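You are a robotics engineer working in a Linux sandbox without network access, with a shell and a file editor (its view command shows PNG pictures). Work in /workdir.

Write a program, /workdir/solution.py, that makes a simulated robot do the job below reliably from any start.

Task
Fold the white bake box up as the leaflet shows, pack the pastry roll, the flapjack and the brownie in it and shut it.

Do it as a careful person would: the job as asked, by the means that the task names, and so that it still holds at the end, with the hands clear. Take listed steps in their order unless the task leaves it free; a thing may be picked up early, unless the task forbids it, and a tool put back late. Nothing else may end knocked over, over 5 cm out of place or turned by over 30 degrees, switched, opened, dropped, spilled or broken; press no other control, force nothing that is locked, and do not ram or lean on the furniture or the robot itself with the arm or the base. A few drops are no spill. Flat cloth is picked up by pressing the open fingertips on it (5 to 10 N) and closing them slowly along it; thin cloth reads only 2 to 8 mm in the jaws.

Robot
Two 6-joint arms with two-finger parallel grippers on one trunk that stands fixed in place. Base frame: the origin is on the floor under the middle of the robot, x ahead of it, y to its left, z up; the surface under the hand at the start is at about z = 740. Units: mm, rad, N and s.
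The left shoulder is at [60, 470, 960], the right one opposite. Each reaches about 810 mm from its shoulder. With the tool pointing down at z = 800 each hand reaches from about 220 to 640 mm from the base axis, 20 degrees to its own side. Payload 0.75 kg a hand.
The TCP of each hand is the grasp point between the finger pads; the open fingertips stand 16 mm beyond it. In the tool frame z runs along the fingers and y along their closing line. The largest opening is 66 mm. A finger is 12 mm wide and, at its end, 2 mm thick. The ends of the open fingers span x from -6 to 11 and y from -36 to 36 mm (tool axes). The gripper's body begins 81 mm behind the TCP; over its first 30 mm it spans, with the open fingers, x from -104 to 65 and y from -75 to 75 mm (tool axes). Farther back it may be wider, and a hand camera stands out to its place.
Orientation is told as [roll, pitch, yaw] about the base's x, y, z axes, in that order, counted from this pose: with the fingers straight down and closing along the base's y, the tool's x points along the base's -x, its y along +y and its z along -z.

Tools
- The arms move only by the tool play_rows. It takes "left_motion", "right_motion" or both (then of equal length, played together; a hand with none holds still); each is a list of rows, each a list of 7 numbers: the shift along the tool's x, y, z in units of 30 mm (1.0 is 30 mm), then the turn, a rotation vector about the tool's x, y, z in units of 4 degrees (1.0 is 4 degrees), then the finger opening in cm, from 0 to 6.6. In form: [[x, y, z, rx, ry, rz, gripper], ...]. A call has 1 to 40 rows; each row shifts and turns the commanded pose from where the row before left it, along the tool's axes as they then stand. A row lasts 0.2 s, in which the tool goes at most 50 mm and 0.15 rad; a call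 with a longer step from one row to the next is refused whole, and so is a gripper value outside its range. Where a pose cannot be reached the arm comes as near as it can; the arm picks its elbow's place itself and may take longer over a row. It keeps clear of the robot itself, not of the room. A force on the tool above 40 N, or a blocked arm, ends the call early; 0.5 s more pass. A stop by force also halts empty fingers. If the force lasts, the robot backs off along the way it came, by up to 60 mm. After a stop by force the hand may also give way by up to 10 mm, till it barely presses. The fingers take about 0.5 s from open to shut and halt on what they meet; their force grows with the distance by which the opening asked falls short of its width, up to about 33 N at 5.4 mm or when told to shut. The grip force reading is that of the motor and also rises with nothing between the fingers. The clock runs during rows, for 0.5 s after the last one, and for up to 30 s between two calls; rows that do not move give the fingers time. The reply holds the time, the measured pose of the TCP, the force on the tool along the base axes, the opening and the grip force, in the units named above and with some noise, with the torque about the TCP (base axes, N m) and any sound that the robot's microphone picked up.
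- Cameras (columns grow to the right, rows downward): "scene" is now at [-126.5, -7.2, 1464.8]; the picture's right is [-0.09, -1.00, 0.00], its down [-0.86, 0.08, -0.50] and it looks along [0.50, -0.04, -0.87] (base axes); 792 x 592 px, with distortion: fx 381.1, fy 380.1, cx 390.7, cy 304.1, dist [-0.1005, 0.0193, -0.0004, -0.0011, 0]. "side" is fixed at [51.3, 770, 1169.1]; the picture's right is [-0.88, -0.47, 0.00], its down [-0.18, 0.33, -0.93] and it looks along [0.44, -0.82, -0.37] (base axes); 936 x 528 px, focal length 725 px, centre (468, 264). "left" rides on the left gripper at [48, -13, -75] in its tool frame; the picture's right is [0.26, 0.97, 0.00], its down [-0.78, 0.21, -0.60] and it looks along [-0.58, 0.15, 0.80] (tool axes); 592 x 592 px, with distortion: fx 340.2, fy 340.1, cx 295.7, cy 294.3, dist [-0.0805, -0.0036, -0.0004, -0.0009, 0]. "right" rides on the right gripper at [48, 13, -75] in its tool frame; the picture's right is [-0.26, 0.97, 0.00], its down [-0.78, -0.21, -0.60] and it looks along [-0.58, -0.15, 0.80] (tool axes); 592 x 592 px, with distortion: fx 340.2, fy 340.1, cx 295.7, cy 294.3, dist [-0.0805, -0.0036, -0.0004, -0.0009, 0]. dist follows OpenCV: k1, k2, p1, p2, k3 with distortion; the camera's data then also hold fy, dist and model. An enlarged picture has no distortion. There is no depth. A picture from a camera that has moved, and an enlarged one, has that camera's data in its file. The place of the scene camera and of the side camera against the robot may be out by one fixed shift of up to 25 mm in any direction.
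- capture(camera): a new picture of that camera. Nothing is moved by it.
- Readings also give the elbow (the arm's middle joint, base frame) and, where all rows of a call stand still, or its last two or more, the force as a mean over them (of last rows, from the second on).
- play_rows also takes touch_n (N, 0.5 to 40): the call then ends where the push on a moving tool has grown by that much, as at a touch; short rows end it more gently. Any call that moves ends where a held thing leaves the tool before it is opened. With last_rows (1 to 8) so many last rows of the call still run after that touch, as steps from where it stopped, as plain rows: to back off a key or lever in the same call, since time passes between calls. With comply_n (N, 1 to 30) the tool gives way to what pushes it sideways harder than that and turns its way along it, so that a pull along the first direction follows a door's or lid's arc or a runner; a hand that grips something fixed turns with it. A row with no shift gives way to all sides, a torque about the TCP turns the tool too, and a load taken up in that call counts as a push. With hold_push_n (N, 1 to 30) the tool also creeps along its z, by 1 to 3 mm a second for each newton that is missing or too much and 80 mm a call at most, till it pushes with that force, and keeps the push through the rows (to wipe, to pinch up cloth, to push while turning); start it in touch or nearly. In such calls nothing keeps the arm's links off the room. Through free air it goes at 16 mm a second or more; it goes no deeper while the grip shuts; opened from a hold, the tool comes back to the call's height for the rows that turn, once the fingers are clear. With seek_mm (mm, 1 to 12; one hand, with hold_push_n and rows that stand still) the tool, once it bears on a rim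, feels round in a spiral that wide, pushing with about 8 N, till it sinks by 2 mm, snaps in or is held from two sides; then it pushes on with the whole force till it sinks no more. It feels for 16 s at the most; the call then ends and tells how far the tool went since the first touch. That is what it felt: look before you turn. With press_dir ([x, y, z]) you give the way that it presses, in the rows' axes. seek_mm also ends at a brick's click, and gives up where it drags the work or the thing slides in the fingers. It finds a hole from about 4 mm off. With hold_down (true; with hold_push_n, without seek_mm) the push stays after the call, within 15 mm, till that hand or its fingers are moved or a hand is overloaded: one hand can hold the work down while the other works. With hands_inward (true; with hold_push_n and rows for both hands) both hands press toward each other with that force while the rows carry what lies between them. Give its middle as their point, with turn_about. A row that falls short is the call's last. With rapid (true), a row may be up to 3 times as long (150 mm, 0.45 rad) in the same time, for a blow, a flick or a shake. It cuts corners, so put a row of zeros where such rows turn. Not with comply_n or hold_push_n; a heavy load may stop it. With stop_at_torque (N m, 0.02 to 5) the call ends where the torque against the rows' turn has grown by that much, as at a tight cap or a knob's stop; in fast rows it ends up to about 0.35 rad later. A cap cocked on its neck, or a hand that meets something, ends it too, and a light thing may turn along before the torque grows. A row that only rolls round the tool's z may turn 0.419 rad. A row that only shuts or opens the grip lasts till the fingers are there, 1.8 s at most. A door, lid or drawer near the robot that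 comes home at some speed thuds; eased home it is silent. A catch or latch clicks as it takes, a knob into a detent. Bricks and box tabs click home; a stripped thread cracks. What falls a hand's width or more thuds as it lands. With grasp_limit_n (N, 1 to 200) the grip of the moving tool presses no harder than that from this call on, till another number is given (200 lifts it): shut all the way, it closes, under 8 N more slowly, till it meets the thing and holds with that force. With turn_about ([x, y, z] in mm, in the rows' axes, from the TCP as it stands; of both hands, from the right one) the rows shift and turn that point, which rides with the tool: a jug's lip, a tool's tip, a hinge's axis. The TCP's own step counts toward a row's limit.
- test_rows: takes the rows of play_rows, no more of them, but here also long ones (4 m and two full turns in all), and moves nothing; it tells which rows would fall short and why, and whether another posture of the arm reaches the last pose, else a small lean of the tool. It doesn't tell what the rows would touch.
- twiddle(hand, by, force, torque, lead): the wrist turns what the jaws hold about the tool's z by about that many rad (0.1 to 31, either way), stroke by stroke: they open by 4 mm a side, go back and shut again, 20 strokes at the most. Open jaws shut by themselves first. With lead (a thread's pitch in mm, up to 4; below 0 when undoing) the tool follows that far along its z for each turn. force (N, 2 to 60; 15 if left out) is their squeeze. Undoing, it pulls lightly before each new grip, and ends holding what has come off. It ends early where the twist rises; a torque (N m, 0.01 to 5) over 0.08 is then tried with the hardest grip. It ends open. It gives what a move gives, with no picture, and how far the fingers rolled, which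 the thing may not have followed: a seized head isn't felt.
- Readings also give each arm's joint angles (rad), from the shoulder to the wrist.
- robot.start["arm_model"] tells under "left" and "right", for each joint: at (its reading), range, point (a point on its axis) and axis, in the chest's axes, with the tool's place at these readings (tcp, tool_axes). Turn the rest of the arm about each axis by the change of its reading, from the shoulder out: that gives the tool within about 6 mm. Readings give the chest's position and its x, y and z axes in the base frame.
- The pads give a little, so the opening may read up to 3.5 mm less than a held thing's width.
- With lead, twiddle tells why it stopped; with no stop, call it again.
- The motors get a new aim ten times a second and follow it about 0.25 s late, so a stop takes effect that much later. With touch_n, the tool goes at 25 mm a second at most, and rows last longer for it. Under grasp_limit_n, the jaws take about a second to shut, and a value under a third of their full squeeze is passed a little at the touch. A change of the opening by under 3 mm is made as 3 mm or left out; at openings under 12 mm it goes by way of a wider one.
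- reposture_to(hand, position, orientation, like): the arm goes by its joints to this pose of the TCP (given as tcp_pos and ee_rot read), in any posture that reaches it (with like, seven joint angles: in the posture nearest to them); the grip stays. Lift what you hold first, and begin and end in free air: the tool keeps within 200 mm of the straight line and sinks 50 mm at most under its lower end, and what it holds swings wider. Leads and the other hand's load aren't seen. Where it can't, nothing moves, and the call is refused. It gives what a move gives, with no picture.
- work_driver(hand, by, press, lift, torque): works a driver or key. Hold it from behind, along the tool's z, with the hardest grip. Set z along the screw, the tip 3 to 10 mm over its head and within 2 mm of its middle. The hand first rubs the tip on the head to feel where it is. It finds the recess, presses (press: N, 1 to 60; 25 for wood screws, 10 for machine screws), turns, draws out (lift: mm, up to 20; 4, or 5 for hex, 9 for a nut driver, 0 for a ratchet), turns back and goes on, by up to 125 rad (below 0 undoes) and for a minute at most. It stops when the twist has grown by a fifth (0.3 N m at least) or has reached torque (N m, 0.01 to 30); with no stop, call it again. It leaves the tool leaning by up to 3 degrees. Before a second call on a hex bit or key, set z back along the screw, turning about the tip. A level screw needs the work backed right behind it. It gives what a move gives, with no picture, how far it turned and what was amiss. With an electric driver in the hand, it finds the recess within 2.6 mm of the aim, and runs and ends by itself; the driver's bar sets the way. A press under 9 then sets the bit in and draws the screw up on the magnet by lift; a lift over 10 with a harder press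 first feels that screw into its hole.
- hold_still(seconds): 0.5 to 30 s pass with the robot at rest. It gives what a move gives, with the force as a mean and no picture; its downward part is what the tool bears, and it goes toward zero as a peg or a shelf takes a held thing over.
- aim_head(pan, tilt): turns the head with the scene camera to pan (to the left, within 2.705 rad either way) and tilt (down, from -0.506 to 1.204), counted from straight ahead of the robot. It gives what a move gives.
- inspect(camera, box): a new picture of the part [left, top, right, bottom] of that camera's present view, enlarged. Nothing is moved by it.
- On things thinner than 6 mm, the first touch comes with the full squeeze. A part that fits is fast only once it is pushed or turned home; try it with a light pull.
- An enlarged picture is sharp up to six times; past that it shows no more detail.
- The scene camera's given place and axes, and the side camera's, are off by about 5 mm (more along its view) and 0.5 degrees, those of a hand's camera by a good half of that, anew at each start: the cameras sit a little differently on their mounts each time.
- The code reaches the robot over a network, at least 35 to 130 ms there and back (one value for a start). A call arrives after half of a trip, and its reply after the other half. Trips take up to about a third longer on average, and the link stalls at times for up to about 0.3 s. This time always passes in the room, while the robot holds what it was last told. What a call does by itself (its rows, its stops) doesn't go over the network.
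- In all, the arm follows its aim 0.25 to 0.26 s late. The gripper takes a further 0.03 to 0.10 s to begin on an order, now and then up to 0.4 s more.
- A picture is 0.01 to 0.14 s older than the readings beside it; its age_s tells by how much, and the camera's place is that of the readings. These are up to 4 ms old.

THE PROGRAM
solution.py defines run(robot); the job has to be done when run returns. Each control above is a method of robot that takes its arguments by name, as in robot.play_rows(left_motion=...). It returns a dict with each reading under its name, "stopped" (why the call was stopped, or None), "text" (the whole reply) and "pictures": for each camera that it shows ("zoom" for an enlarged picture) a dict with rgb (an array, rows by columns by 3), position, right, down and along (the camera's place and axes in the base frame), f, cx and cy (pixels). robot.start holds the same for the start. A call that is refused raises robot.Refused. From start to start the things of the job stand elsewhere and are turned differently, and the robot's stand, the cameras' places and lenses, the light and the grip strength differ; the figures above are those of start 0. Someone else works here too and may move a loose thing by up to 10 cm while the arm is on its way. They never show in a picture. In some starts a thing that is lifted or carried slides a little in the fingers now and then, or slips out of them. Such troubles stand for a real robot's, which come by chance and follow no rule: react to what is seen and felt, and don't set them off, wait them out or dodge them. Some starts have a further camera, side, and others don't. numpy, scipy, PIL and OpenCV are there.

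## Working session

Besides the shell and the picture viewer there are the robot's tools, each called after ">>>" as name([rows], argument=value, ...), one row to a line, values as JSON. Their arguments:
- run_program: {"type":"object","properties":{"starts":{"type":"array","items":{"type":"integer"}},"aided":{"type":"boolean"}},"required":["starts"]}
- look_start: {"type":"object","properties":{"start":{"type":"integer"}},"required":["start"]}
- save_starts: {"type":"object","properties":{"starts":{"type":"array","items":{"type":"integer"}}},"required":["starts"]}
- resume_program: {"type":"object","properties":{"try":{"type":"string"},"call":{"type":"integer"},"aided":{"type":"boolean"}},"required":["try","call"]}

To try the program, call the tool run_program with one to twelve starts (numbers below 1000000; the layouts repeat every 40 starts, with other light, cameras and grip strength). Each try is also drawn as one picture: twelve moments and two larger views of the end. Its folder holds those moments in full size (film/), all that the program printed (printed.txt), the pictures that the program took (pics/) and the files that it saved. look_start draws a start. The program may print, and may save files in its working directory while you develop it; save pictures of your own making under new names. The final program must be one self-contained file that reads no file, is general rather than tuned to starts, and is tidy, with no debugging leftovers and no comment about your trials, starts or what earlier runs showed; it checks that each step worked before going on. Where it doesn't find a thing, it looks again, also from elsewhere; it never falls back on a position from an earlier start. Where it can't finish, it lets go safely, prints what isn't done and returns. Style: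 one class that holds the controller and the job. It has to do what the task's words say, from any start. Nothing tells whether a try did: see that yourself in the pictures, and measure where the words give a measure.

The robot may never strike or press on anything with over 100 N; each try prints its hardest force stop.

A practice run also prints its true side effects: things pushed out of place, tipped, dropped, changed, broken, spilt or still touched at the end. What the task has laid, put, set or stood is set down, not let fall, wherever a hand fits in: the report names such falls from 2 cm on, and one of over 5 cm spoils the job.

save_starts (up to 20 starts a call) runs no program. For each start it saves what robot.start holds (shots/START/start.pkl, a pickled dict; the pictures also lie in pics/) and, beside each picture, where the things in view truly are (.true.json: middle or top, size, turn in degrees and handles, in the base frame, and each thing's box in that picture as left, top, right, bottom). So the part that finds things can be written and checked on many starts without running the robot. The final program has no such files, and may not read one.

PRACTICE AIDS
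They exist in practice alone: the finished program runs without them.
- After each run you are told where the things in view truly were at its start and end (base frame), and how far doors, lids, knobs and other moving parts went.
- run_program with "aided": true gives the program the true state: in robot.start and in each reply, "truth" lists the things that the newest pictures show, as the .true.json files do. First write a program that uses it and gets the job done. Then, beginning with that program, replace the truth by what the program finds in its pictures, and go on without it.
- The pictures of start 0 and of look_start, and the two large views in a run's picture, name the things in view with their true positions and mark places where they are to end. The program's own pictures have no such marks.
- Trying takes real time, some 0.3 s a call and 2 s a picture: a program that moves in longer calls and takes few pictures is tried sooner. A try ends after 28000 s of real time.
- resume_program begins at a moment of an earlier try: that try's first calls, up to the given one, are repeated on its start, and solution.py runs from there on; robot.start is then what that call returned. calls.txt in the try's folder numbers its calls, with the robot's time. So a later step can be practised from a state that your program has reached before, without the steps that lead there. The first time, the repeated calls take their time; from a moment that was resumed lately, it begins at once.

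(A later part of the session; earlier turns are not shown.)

```bash
cd /workdir; cat src/p1.py
```

```text
"""Folds the bake box as the leaflet shows, packs the three bakes in it and shuts it.

Lengths are in mm, forces in N and the angles of hinges and hands in degrees. The box's own frame has its origin
on the table under the middle of the base, +y towards the front wall and +x towards the left side wall. Card springs
back to about 0.58 of the angle it was held at, so each crease is bent well past the angle it is to keep.
"""
import itertools
import re

import cv2
import numpy as np
from scipy.optimize import least_squares, minimize
from scipy.spatial.transform import Rotation

LEFT, RIGHT = HANDS = ('left', 'right')
SIDE = {LEFT: -1, RIGHT: 1}
SHOULDER = {LEFT: np.array([60., 470, 960]), RIGHT: np.array([60., -470, 960])}
REST = {LEFT: np.array([320., 500, 950]), RIGHT: np.array([300., -560, 950])}
UPPER, CRANK, FORE, HAND = np.hypot(300, 60), np.arctan2(60, 300), 300., 200.
Q_MIN = np.array([-3.05, -1.81, 0.26, -3.05, -1.83, -3.05])
Q_MAX = np.array([3.05, 1.22, 3.10, 3.05, 2.19, 3.05])
STIFFNESS = np.array([200., 130, 160, 60, 100, 40])
DOWN = np.diag([-1., 1, -1])
FLANGE = np.array([[0, 0, 1.], [0, 1, 0], [-1, 0, 0]])
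TIP = np.array([3.8, 0, 16.3])
HAND_CORNERS = np.array([(x, y, -97) for x, y in ((-108, 0), (61, 0), (0, 75), (0, -75))] + [(0, 0, 0), (0, 0, -216)])
FINGER = np.array([(x, y, -d) for d in (0, 15, 30, 45) for x in (-5, 5 + d / 5) for y in (0, 2.7 + 0.4 * d)])
EX, EY, EZ = np.eye(3)
ZERO = np.zeros(3)
TABLE, CARD, KEPT_SHARE = 740., 3., 0.58

# Places (x, y, yaw) of the box at which the arms reach what they need, clear of the tray and the leaflet.
FOR_WALLS = (390, -235, 0)
FOR_LOCKING = (368, -122, 0)
FOR_NEAR_WING = (388, -150, 0)
FOR_FAR_WING = (382, -135, -8)
FOR_FLAP = (372, -135, -8)
FOR_PACKING = (360, -135, 20)
CLEAR_OF_BAKE = (358, -168, 20)

# Views for the hands' calibration: fingertips from the middle of the blank, then spin, lean and way of the lean.
VIEWS = {
    RIGHT: [(-60, 20, 190, 0, 0, 0), (-70, 20, 130, 0, 30, -110), (-30, 0, 140, 90, 25, -150),
            (-40, 90, 120, 45, 35, 160), (-20, 60, 150, -60, 30, -150), (-60, 80, 100, 20, 20, -60)],
    LEFT: [(20, 310, 160, -130, 45, 50), (50, 210, 150, -130, 35, 100), (-110, 330, 190, -150, 45, 140),
           (-60, 270, 90, 40, 45, 100), (10, 200, 90, 30, 40, 80), (-110, 140, 130, 20, 45, 150)],
}

# Name: length, width, height, squareness, colours (log red/green and red/blue against the card's), place in the box.
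BAKES = {
    'pastry roll': (100, 40, 28, 4, [(0.24, 0.75)], (-40, -5, 0)),
    'flapjack': (85, 38, 22, 14, [(0.28, 0.93)], (40, -5, 0)),
    'brownie': (52, 48, 24, 14, [(0.37, 0.61), (0.29, 0.41)], (2, -13, 0)),
}
WOOD = np.array([0.18, 0.47])


def mirrored(half):
    return half + [(-x, y) for x, y in half[::-1]]


def blank_panels():
    """Name: parent, a point of the hinge, the way from the hinge to the free end, outline; all lying flat."""
    panels = {
        'base': (None, (0, 0), (0, 1), mirrored([(91.5, 74), (91.5, -74)])),
        'front': ('base', (0, 74), (0, 1), mirrored([(92.4, 125.2), (92.4, 74)])),
        'top': ('front', (0, 125.2), (0, 1), mirrored([(88.6, 131.9), (88.6, 125.2)])),
        'inner': ('top', (0, 131.9), (0, 1), mirrored([(85.5, 180), (88.4, 131.9)])),
        'back': ('base', (0, -74), (0, -1), mirrored([(91.4, -74), (91.4, -125)])),
        'lid': ('back', (0, -125), (0, -1), mirrored([(87, -125), (87, -263.2)])),
        'flap': ('lid', (0, -263.2), (0, -1), mirrored([(82, -263.2), (70.5, -305.5)])),
    }
    for s, side in ((1, 'left'), (-1, 'right')):
        for name, parent, at, way, shape in (
                ('side', 'base', (91.5, 0), (1, 0), [(91.5, 72), (142, 72), (142, -72), (91.5, -72)]),
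                ('front ear', side + ' side', (118, 70.7), (0, 1),
                 [(94.6, 70.7), (94.6, 129.5), (130.5, 129.5), (140, 110.5), (140, 70.7)]),
                ('back ear', side + ' side', (118, -70.7), (0, -1),
                 [(140, -70.7), (140, -110.5), (130.5, -129.5), (94.6, -129.5), (94.6, -70.7)]),
                ('wing', 'lid', (86.8, -210), (1, 0),
                 [(86.8, -132), (97, -134), (110, -146), (122, -163), (129.5, -179), (129.5, -239.5), (86.8, -255)])):
            panels[f'{side} {name}'] = (parent, (s * at[0], at[1]), (s * way[0], way[1]),
                                        [(s * x, y) for x, y in shape][::s])
    return panels


PANELS = blank_panels()
HINGES = list(PANELS)[1:]
SIDES = ('right side', 'left side')
INDEX = {name: i for i, name in enumerate(PANELS)}


# ---------------------------------------------------------------- geometry and kinematics

def sin(degrees):
    return np.sin(np.radians(degrees))


def cos(degrees):
    return np.cos(np.radians(degrees))


def bearing(v):
    return np.degrees(np.arctan2(v[1], v[0]))


def wrap(degrees, period=360):
    return (degrees + period / 2) % period - period / 2


def rx(degrees):
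    c, s = cos(degrees), sin(degrees)
    return np.array([[1, 0, 0], [0, c, -s], [0, s, c]])


def ry(degrees):
    c, s = cos(degrees), sin(degrees)
    return np.array([[c, 0, s], [0, 1, 0], [-s, 0, c]])


def rz(degrees):
    c, s = cos(degrees), sin(degrees)
    return np.array([[c, -s, 0], [s, c, 0], [0, 0, 1]])


def rotvec(m):
    return Rotation.from_matrix(m).as_rotvec()


def rotmat(v):
    return Rotation.from_rotvec(v).as_matrix()


def unit(v):
    v = np.asarray(v, float)
    return v / (np.linalg.norm(v, axis=-1, keepdims=True) + 1e-12)


def tilted(spin, lean=0, way=0):
    """Tool axes: fingers down and turned by spin, then the wrist leant over towards the bearing 'way'."""
    return rz(way) @ ry(lean) @ rz(spin - way) @ DOWN


def chain(hand, q):
    """The TCP, the tool's axes, and a point and the axis of each joint."""
    s, base, a = SIDE[hand], SHOULDER[hand], np.degrees(q)
    heading = rz(s * a[0])
    elbow = base + heading @ ry(a[1] + np.degrees(CRANK))[:, 2] * UPPER
    fore = heading @ ry(a[1] + a[2] - 90)
    wrist = elbow + fore[:, 0] * FORE
    rolled = fore @ rx(s * a[3])
    bent = rolled @ ry(a[4])
    tool = bent @ rx(s * a[5]) @ FLANGE
    points = np.array([base, base, elbow, wrist, wrist, wrist])
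    axes = np.array([s * EZ, heading[:, 1], heading[:, 1], s * fore[:, 0], rolled[:, 1], s * bent[:, 0]])
    return wrist + tool[:, 2] * HAND, tool, points, axes


def fk(hand, q):
    return chain(hand, q)[:2]


def ik(hand, p, tool, near=None):
    s = SIDE[hand]
    w = p - tool[:, 2] * HAND - SHOULDER[hand]
    heading, r, d = np.arctan2(w[1], w[0]), np.hypot(w[0], w[1]), np.linalg.norm(w)
    if not 60 < d < UPPER + FORE - 0.3:
        return None
    a = np.arctan2(r, w[2]) - np.arccos((UPPER ** 2 + d * d - FORE ** 2) / (2 * UPPER * d))
    f = np.arctan2(UPPER * np.cos(a) - w[2], r - UPPER * np.sin(a))
    m = (rz(np.degrees(heading)) @ ry(np.degrees(f))).T @ tool @ FLANGE.T
    q = np.array([s * heading, a - CRANK, f - a + CRANK + np.pi / 2, s * np.arctan2(m[1, 0], -m[2, 0]),
                  np.arccos(np.clip(m[0, 0], -1, 1)), s * np.arctan2(m[0, 1], m[0, 2])])
    flipped = q * [1, 1, 1, 1, -1, 1] + [0, 0, 0, np.pi, 0, np.pi]
    if near is None:
        return q if abs(q[3]) < 2.4 else wrap(flipped, 2 * np.pi)
    return min((near + wrap(x - near, 2 * np.pi) for x in (q, flipped)), key=lambda x: np.abs(x - near).sum())


def gravity(hand, q):
    _, tool, points, axes = chain(hand, q)
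    base, elbow, wrist = points[0], points[2], points[3]
    torque = np.zeros(6)
    for mass, centre, last in ((0.8, base + 0.6 * (elbow - base), 2), (0.9, elbow + 0.6 * (wrist - elbow), 3),
                               (0.65, wrist + tool @ [-10, 0, 85], 6)):
        arm = (centre - points[:last]) / 1000
        torque[:last] += 9.81 * mass * (axes[:last, 1] * arm[:, 0] - axes[:last, 0] * arm[:, 1])
    return torque


def frames(state):
    """For a state (x, y, yaw, hinge angles): rotation and shift of each panel's middle plane from the flat blank."""
    spins, shifts = [rz(state[2])], [np.array([state[0], state[1], TABLE + CARD / 2])]
    for name, angle in zip(HINGES, state[3:]):
        parent, at, way, _ = PANELS[name]
        at, k = np.array([*at, 0.]), INDEX[parent]
        fold = rx(angle * way[1]) if way[1] else ry(-angle * way[0])
        spins.append(spins[k] @ fold)
        shifts.append(shifts[k] + spins[k] @ (at - fold @ at))
    return np.array(spins), np.array(shifts)


def panel_corners(state):
    return [np.c_[shape, np.zeros(len(shape))] @ spin.T + shift
            for spin, shift, (*_, shape) in zip(*frames(state), PANELS.values())]


def first_hit(spins, shifts, eye, points, skip=-1):
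    """For rays from the eye through the points: how far along (1 at the point) they first meet a panel, and which."""
    hits = np.full((len(PANELS), len(points)), np.inf)
    for k, (*_, shape) in enumerate(PANELS.values()):
        start, rays = (eye - shifts[k]) @ spins[k], (points - eye) @ spins[k]
        t = -start[2] / (rays[:, 2] + 1e-9)
        hit, inside = start[:2] + t[:, None] * rays[:, :2], (t > 0) & (skip != k)
        for a, b in zip(np.array(shape, float), np.roll(shape, -1, 0)):
            inside &= (hit - a) @ unit([a[1] - b[1], b[0] - a[0]]) < 1
        hits[k, inside] = t[inside]
    return hits.min(0), np.where(np.isinf(hits.min(0)), -1, hits.argmin(0))


def edge_table(step=5):
    """Points along the panels' edges: place, tangent, panel, whether cut rather than creased, whether of a slot."""
    rows = []
    loops = [(name, shape) for name, (*_, shape) in PANELS.items()]
    loops += [('base', [(x - 18, 65.5), (x + 18, 65.5), (x + 18, 70.2), (x - 18, 70.2)]) for x in (-50, 50)]
    for number, (name, shape) in enumerate(loops):
        slot = number >= len(PANELS)
        creases = [] if slot else [p for n, p in PANELS.items() if name in (n, p[0]) and p[0]]
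        for a, b in zip(np.array(shape, float), np.roll(shape, -1, 0)):
            length = np.linalg.norm(b - a)
            for u in np.linspace(3, length - 3, int(length / step)) / length if length > 10 else ():
                p = a + u * (b - a)
                cut = all(abs((p - at) @ np.array(way)) > 1.5 for _, at, way, _ in creases)
                if name == 'inner' and p[1] > 179 and 30 < abs(p[0]) < 70:
                    p = p + [0, 3] if 36 < abs(p[0]) < 64 else None
                if p is not None:
                    rows.append([*p, 0, *((b - a) / length), 0, INDEX[name], cut, slot])
    rows = np.array(rows)
    return rows[:, :3], rows[:, 3:6], rows[:, 6].astype(int), rows[:, 7] > 0, rows[:, 8] > 0


EDGE_AT, EDGE_ALONG, EDGE_PANEL, EDGE_CUT, EDGE_SLOT = edge_table()
FLAT = np.zeros(3 + len(HINGES))
ON_OUTLINE = first_hit(*frames(FLAT), 1e5 * EZ, EDGE_AT + 8 * np.cross(EZ, EDGE_ALONG) + TABLE * EZ)[1] < 0


# ---------------------------------------------------------------- vision

def project(pic, points, eye, axes):
    d = (points - eye) @ axes
    z = np.maximum(d[..., 2], 1.)
    x, y = d[..., 0] / z, d[..., 1] / z
    if 'dist' in pic:
        k1, k2, p1, p2, k3 = pic['dist']
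        r = np.minimum(x * x + y * y, 2.5)
        s = 1 + k1 * r + k2 * r * r + k3 * r ** 3
        x, y = x * s + 2 * p1 * x * y + p2 * (r + 2 * x * x), y * s + p1 * (r + 2 * y * y) + 2 * p2 * x * y
    return np.stack([pic['cx'] + pic['f'] * x, pic['cy'] + pic.get('fy', pic['f']) * y], -1)


def in_view(pic, cam, points):
    uv, sight = project(pic, points, *cam), unit(points - cam[0])
    return (uv > 5).all(-1) & (uv < np.array(pic['rgb'].shape[1::-1]) - 6).all(-1) & (sight @ cam[1][:, 2] > 0.55)


def told_pose(pic):
    return np.array(pic['position'], float), np.stack([pic['right'], pic['down'], pic['along']], 1).astype(float)


def mount(hand, error=np.zeros(6)):
    """Place and axes of a hand's camera in the tool's frame."""
    s = SIDE[hand]
    axes = np.array([[-0.2568 * s, -0.7752, -0.5772], [0.9665, -0.206 * s, -0.1534 * s], [0, -0.5973, 0.802]])
    return np.array([47.85, 12.3 * s, -74.6]) + error[:3], rotmat(error[3:]) @ rotmat(rotvec(axes))


def prepare(pic):
    """Adds to a picture how white each pixel is, and where no dark body (an arm, a finger) hides the view."""
    rgb = pic['smooth'] = cv2.GaussianBlur(pic['rgb'].astype(np.float32), (0, 0), 0.7)
    level = np.percentile(rgb[..., 2], 98)
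    dark = cv2.morphologyEx((rgb[..., 0] < 0.36 * level).astype(np.uint8), cv2.MORPH_OPEN, np.ones((9, 9)))
    pic['white'] = (rgb[..., 2] - 0.6 * rgb[..., 0]) / level
    pic['clear'] = 1 - cv2.dilate(dark, np.ones((9, 9))).astype(np.float32)
    return pic


def sample(image, uv):
    grid = uv.astype(np.float32).reshape(-1, *uv.shape[-2:])
    found = cv2.remap(image, grid[..., 0], grid[..., 1], cv2.INTER_LINEAR, borderMode=cv2.BORDER_REPLICATE)
    return found.reshape(uv.shape[:-1] + image.shape[2:])


def tints(rgb):
    return np.log((rgb[..., :1] + 3) / (rgb[..., 1:] + 3))


def image_normals(pic, cam, points, tangents, outward):
    uv = project(pic, points, *cam)
    normal = unit((project(pic, points + 0.1 * tangents, *cam) - uv)[:, ::-1] * [1, -1])
    normal *= np.where(((project(pic, points + 0.1 * outward, *cam) - uv) * normal).sum(1) < 0, -1, 1)[:, None]
    return uv, normal


def peak(score, steps):
    rows = np.arange(len(score))
    k = np.clip(score.argmax(1), 1, score.shape[1] - 2)
    a, b, c = score[rows, k - 1], score[rows, k], score[rows, k + 1]
    shift = np.clip(0.5 * (a - c) / np.minimum(a - 2 * b + c, -1e-6), -0.5, 0.5)
    return steps[k] + shift * (steps[1] - steps[0]), b


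def placed(points, box):
    return np.asarray(points, float) @ rz(box[2]).T + [box[0], box[1], TABLE]


def outside(points, place, length, width):
    """How far points lie outside a rectangle at this place, seen from above; below 0 within it."""
    return (np.abs((points - placed(ZERO, place)) @ rz(place[2]))[:, :2] - (length / 2, width / 2)).max(1)


def match_outline(pic, cam, state):
    """Edge points of the panels lying flat that agree with one camera pose near the given one, or None."""
    flat = ON_OUTLINE & (frames(state)[0][EDGE_PANEL, 2, 2] > cos(3))
    points, along = EDGE_AT[flat] + CARD * EZ, EDGE_ALONG[flat] @ rz(state[2]).T
    places = placed(points, state)
    for reach in (40, 25, 12, 6, 3):
        uv, normal = image_normals(pic, cam, places, along, np.cross(EZ, along))
        steps = np.arange(-reach - 6, reach + 6.01, 0.5)
        rgb = sample(pic['smooth'], uv[:, None] + normal[:, None] * steps[:, None])
        blue, tint = rgb[..., 2], (rgb[..., 0] - rgb[..., 2]) / (rgb[..., 0] + rgb[..., 2] + 10)
        shift, strength = peak((blue[:, 10:-14] - blue[:, 14:-10]) * (tint[:, 24:] - tint[:, 6:-18] > 0.1),
                               steps[12:-12])
        found, good = uv + normal * shift[:, None], (strength > 8) & in_view(pic, cam, places)
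        if good.sum() < 25:
            return None
        centre = places[good].mean(0)

        def moved(x):
            spin = rotmat(x[3:] / 200)
            return centre + spin @ (cam[0] - centre) + x[:3], spin @ cam[1]

        fit = least_squares(lambda x: np.r_[((project(pic, places, *moved(x)) - found) * normal).sum(1) * good,
                                            x * 0.01 * reach], np.zeros(6), loss='cauchy', f_scale=reach / 6)
        cam = moved(fit.x)
    agree = good & (np.abs(fit.fun[:-6]) < 0.8)
    if agree.sum() < max(40, 0.7 * good.sum()):
        return None
    card, wood = (np.median(tints(sample(pic['smooth'], (found + normal * d)[agree])), 0) for d in (-7, 14))
    return dict(pic=pic, points=points[agree], found=found[agree], normal=normal[agree], tints=(card, wood))


def match_fingers(hand, pics):
    """Edge points of the open fingers in the pictures of their hand's camera."""
    rows = []
    for s in (1, -1):
        y = s * pics[0]['opening'] / 2
        for a, b, outward, count in (([-1.07, y, 16.36], [8.61, y, 16.36], EZ, 6),
                                     ([-1.07, y, 16.36], [-15.07, y + s * 3.76, -23.64], -EX, 12),
                                     ([8.61, y + s * 2.66, 16.36], [13.81, y + s * 12.88, -8.64], [0, s, 0.4], 10)):
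            along = unit(np.subtract(b, a))
            rows += [(p, along, outward) for p in np.linspace(a + 1.5 * along, b - 1.5 * along, count)]
    points, tangents, outward = np.array(rows, float).transpose(1, 0, 2)
    grey = np.max([p['smooth'].mean(2) for p in pics], 0)
    grey = np.minimum(grey, 2 * np.percentile(grey, 10) + 60)
    pic, (eye, axes), error = pics[0], mount(hand), np.zeros(3)
    for reach in (30, 18, 8, 4, 3):
        uv, normal = image_normals(pic, (eye + error, axes), points, tangents, outward)
        steps = np.arange(-reach - 1, reach + 1.01, 0.25)
        line = sample(grey, uv[:, None] + normal[:, None] * steps[:, None])
        shift, strength = peak(line[:, 8:] - line[:, :-8], steps[4:-4])
        found, good = uv + normal * shift[:, None], strength > 12
        fit = least_squares(lambda x: np.r_[((project(pic, points, eye + x, axes) - found) * normal).sum(1) * good,
                                            x * 0.03 * reach], error, loss='cauchy', f_scale=reach / 6)
        error = fit.x
    good &= np.abs(fit.fun[:-3]) < 1.2
    return dict(pic=pic, points=points[good], found=found[good], normal=normal[good])


def edge_points(spins, shifts, which, face):
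    k = EDGE_PANEL[which]
    return np.einsum('nij,nj->ni', spins[k], EDGE_AT[which] + face[:, None] * EZ * CARD / 2) + shifts[k]


def visible_edges(pic, cam, spins, shifts):
    """Edge points at which white card is seen to end: numbers, faces, pixels and picture normals out of the white.

    An outer face is brightest when turned up, grey when upright and brown, like the table, when turned down.
    """
    every, k = np.arange(len(EDGE_AT)), EDGE_PANEL
    faces = np.sign(((cam[0] - shifts) * spins[:, :, 2]).sum(1))
    up = faces * spins[:, 2, 2]
    white, bright = up > np.where(faces > 0, -0.3, -0.08), np.r_[up > np.where(faces > 0, -0.3, 0.4), False]
    face, normal = faces[k], spins[k, :, 2]
    points = edge_points(spins, shifts, every, face)
    along = np.einsum('nij,nj->ni', spins[k], EDGE_ALONG)
    outward, back = np.cross(normal, along), -face[:, None] * normal * CARD
    uv, across = image_normals(pic, cam, points, along, outward)
    rim = ((project(pic, points + back, *cam) - uv) * across).sum(1)
    breadth = ((uv - project(pic, points - 8 * outward, *cam)) * across).sum(1)
    beside = points + 3.5 * outward + back * np.where(rim > 0, 1, 0.5)[:, None]
    (depth, behind), distance = first_hit(spins, shifts, cam[0], beside, k), np.linalg.norm(points - cam[0], axis=1)
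    outline = (~bright[k] | (breadth < 2)) & EDGE_CUT & bright[behind] & (np.abs(rim) + breadth > 2)
    outline &= (depth - 1) * distance > 12
    ends = (EDGE_CUT & (rim > 1.2) & (outward[:, 2] > -0.5)) | ((behind < 0) & (bright[k] | (outward[:, 2] > 0.5)))
    shut_lid = (k == INDEX['lid']) & (up[k] > 0.9) & (face < 0)
    good = outline | (white[k] & (breadth > 2) & (ends | EDGE_SLOT | shut_lid))
    good &= (1 - first_hit(spins, shifts, cam[0], points - 3 * outward, k)[0]) * distance < 1
    good &= in_view(pic, cam, points)
    face, across = np.where(outline & (rim > 0), -face, face), np.where(outline[:, None], -across, across)
    return every[good], face[good], project(pic, edge_points(spins, shifts, every, face), *cam)[good], across[good]


def edge_profile(pic, uv, across, reach):
    """How much like the end of a white face the picture looks at each half pixel along the normals."""
    if not len(uv):
        return np.zeros((0, int(4 * reach) + 1))
    line = uv[:, None] + across[:, None] * np.arange(-reach - 1.5, reach + 1.51, 0.5)[:, None]
    white = sample(pic['white'], line)
    return (white[:, :-6] - white[:, 6:]) * sample(pic['clear'], line)[:, 3:-3] / 0.3


def edge_marks(view, state, panels=PANELS):
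    """For each edge point of these panels that should show in a view, how clearly it does (0 to 1)."""
    which, _, uv, across = visible_edges(*view, *frames(state))
    keep = np.isin(EDGE_PANEL[which], [INDEX[name] for name in panels])
    if keep.any():
        keep &= sample(view[0]['clear'], uv) > 0.5
    return np.clip(edge_profile(view[0], uv[keep], across[keep], 2.5).max(1) / 0.5, 0, 1)


def fit_box(views, state, spread):
    """Fits a state of the box, known to within the spread, to views (picture, camera pose)."""
    free = np.flatnonzero(spread > 0)
    slack = [[1.5, 1.5, 1, 0.004, 0.004, 0.004 * (len(views) > 1)]] + [[0, 0, 1, 0.006, 0.006, 0]] * (len(views) - 1)
    scale = np.r_[spread[free], np.ravel(slack)]
    y, cover = np.zeros(len(scale)), np.eye(len(scale))

    def unpack(y):
        now, cams = state.copy(), []
        now[free] += (y * scale)[:len(free)]
        for (_, (eye, axes)), nudge in zip(views, (y * scale)[len(free):].reshape(-1, 6)):
            spot, spin = eye + axes[:, 2] * (TABLE - eye[2]) / min(axes[2, 2], -0.5), rotmat(nudge[3:])
            cams.append((spot + spin @ (eye - spot) + nudge[:3], spin @ axes))
        return now, frames(now), cams

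    def offsets(y, seen):
        _, panels, cams = unpack(y)
        return np.concatenate([((project(pic, edge_points(*panels, which, face), *cam) - uv) * across).sum(1)
                               for (pic, _), cam, (which, face, uv, across) in zip(views, cams, seen)])

    for _ in range(7):
        _, panels, cams = unpack(y)
        seen = [visible_edges(pic, cam, *panels) for (pic, _), cam in zip(views, cams)]
        if sum(len(s[0]) for s in seen) < 10:
            break
        slope = np.stack([offsets(y + 1e-3 * e, seen) for e in np.eye(len(y))], 1) / 1e-3
        doubt = np.sqrt(np.einsum('ni,ij,nj->n', slope, cover, slope) + 1.5)
        reach = int(min(2.5 * doubt.max(), 70)) + 2
        steps = np.arange(-reach, reach + 0.01, 0.5)
        score = np.vstack([edge_profile(pic, uv, across, reach) for (pic, _), (*_, uv, across) in zip(views, seen)])
        crest = (score >= np.roll(score, 1, 1)) & (score >= np.roll(score, -1, 1))
        best = (np.clip(score, 0, 0.6) * crest * np.exp(-0.25 * (steps / doubt[:, None]) ** 2)).argmax(1)
        found, strength = peak(np.where(np.abs(np.arange(len(steps)) - best[:, None]) < 2, score, -1), steps)
        trust = np.clip(strength / 0.3 - 0.5, 0, 1) * (np.abs(found) < 2.5 * doubt + 1)
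        move = np.zeros(len(y))
        for width in (1, 0.5, 0.25, 0.25):
            noise = np.hypot(width * doubt, 0.8)
            weight = trust / (1 + ((found - slope @ move) / noise) ** 2) ** 2 / (noise ** 2 * 6)
            known = slope.T @ (slope * weight[:, None]) + np.eye(len(y))
            move = np.linalg.solve(known, slope.T @ (weight * found) - y)
        y, cover = y + move, np.linalg.inv(known) + cover * 0.3
    now, _, cams = unpack(y)
    return now, [(pic, cam) for (pic, _), cam in zip(views, cams)]


def table_grid(cell, z):
    xs, ys = np.arange(100, 850, cell), np.arange(-800, 600, cell)
    return np.stack([*np.meshgrid(xs, ys, indexing='ij'), np.full((len(xs), len(ys)), z)], -1)


def stamp(polygons, cell, half):
    """A picture, on the table's grid, of polygons given about its middle."""
    image = np.zeros((2 * half + 1, 2 * half + 1), np.uint8)
    for polygon in polygons:
        cv2.fillPoly(image, [np.round((polygon[:, 1::-1] / cell + half) * 8).astype(np.int32)], 1, shift=3)
    return image


def search_box(view, state, yaws, cell=4.):
    """Coarse search for the box's outline against the table: likely places (x, y, yaw), best first."""
    pic, (eye, _) = view
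    grid, half, found = table_grid(cell, TABLE), int(360 / cell), []
    uv = project(pic, grid, *view[1])
    known, tint = in_view(*view, grid) & (sample(pic['clear'], uv) > 0.5), tints(sample(pic['smooth'], uv))[..., 1]
    near = known & (np.abs(grid[..., 0] - 420) < 200) & (np.abs(grid[..., 1] + 200) < 450)
    if near.sum() < 500:
        return []
    card, wood = np.percentile(tint[near], [8, 70])
    evidence = np.clip((card + wood - 2 * tint) / (wood - card + 1e-6) * 2, -1, 1) * known
    evidence = np.pad(evidence.astype(np.float32), half)
    for yaw in yaws:
        rays = [corners - eye for corners in panel_corners(np.r_[state[:2], yaw, state[3:]])]
        shape = stamp([(eye + r * (TABLE - eye[2]) / r[:, 2:])[:, :2] - state[:2] for r in rays], cell, half)
        ring = np.ones((9, 9))
        pattern = 2.3 * shape - cv2.dilate(shape, ring) - cv2.erode(shape, ring)
        match = cv2.matchTemplate(evidence, pattern.astype(np.float32), cv2.TM_CCORR)
        best = np.unravel_index(match.argmax(), match.shape)
        found.append((match[best], (*grid[best][:2], yaw)))
    return [place for _, place in sorted(found, reverse=True)]


def bake_shape(name, on_side=False):
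    length, width, height, power = BAKES[name][:4]
    size = (length, height, width) if on_side else (length, width, height)
    ways = np.array([(cos(b) * cos(a), cos(b) * sin(a), sin(b))
                     for a in range(0, 360, 15) for b in (-60, -35, -15, 0, 15, 35, 60)])
    return (ways / (np.abs(ways) ** power).sum(1, keepdims=True) ** (1 / power) + EZ) * size / 2 + 3.5 * EZ


def off_colour(tint, colours):
    return np.min([np.linalg.norm((tint - colour) * [3, 1], axis=-1) for colour in colours], 0)


def likeness(pic, name, uv):
    """From 1 where a picture has this bake's colour to -1 where it has another; 0 where an arm is in the way."""
    tint = sample(pic['tints'], uv)
    own, wood = off_colour(tint, BAKES[name][4]), off_colour(tint, [WOOD])
    return np.clip((np.minimum(wood, 0.36) - own) / 0.1, -1, 1) * sample(pic['unhidden'], uv)


def fit_outline(view, name, shape, start, spread):
    """Fits a bake's outline to the patch of its colour: its place (x, y, yaw), a mark of up to 3 and its tint."""
    pic, cam = view
    scale = pic['f'] / np.linalg.norm(placed(15 * EZ, start) - cam[0])

    def outline(place):
        hull = cv2.convexHull(project(pic, placed(shape, place), *cam).astype(np.float32))[:, 0]
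        hull = np.vstack([hull, hull[:1]])
        run = np.r_[0, np.cumsum(np.linalg.norm(np.diff(hull, axis=0), axis=1))]
        rim = np.stack([np.interp(np.linspace(0, run[-1], 72, endpoint=False), run, c) for c in hull.T], 1)
        outward = unit(np.roll(rim, -1, 0) - np.roll(rim, 1, 0))[:, ::-1] * [scale, -scale]
        inside = [rim.mean(0) + share * (rim - rim.mean(0)) for share in (0.25, 0.55)]
        return np.array(inside + [rim + d * outward for d in (-4, -1.5, 1.5, 4)])

    def mark(place):
        lines = outline(place)
        seen = (lines > 0).all(-1) & (lines < pic['rgb'].shape[1::-1]).all(-1)
        return (likeness(pic, name, lines) * seen).mean(1) @ [0.5, 0.5, 0.5, 0.5, -0.5, -0.5]

    spread = np.array([spread, spread, 1.5 * spread])
    fit = minimize(lambda x: 0.02 * x @ x - mark(start + x * spread), np.zeros(3), method='Nelder-Mead',
                   options=dict(initial_simplex=np.vstack([ZERO, np.eye(3)]) - 0.25, xatol=0.03, fatol=0.003))
    place = start + fit.x * spread
    return place, mark(place), np.median(sample(pic['tints'], outline(place)[:2]).reshape(-1, 2), 0)


def fit_bake(view, name, start, spread, fallen):
    """The fit of a bake lying flat or, if it is among the fallen and that fits clearly better, on its side."""
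    flat = fit_outline(view, name, bake_shape(name), start, spread)
    if name not in fallen:
        return flat
    on_side = fit_outline(view, name, bake_shape(name, True), start, spread)
    return on_side if on_side[1] > flat[1] + 0.3 else flat


def search_bakes(view, fallen, last, cell=3.):
    """The places (x, y, yaw) of the bakes that show in a view, by name, each near its last place if that is given."""
    pic, cam = view
    grid, half, options = table_grid(cell, TABLE + 17), int(75 / cell), []
    for name, (length, width, _, _, colours, _) in BAKES.items():
        alike = np.pad(likeness(pic, name, project(pic, grid, *cam)) * in_view(*view, grid), half).astype(np.float32)
        corners = np.array([(1, 1, 0), (1, -1, 0), (-1, -1, 0), (-1, 1, 0)]) * [length + 4, width + 4, 0] / 2
        yaws, matches = np.arange(0, 180, 10), []
        for yaw in yaws:
            shape = stamp([corners @ rz(yaw).T], cell, half)
            pattern = 1.6 * shape - 0.6 * cv2.dilate(shape, np.ones((7, 7)))
            matches.append(cv2.matchTemplate(alike, pattern.astype(np.float32), cv2.TM_CCORR))
        best, fits = np.max(matches, 0), [(None, 0.)]
        if name in last:
            best[np.linalg.norm(grid[..., :2] - last[name][:2], axis=-1) > 170] = -np.inf
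        for _ in range(4):
            at = np.unravel_index(best.argmax(), best.shape)
            best[np.linalg.norm(grid - grid[at], axis=-1) < 35] = -np.inf
            start = np.r_[grid[at][:2], yaws[np.argmax([m[at] for m in matches])]]
            place, mark, tint = fit_bake(view, name, start, 8, fallen)
            mark += 0.4 * (name in fallen)
            if mark > 1.3:
                fits.append((place, mark - min(2 * off_colour(tint, colours), 1.5) - 0.7))
        options.append(fits)

    def merit(choice):
        spots = [place[:2] for place, _ in choice if place is not None]
        apart = all(np.linalg.norm(a - b) > 30 for a, b in itertools.combinations(spots, 2))
        return sum(mark for _, mark in choice) if apart else -1

    choice = max(itertools.product(*options), key=merit)
    return {name: place for name, (place, _) in zip(BAKES, choice) if place is not None}
```

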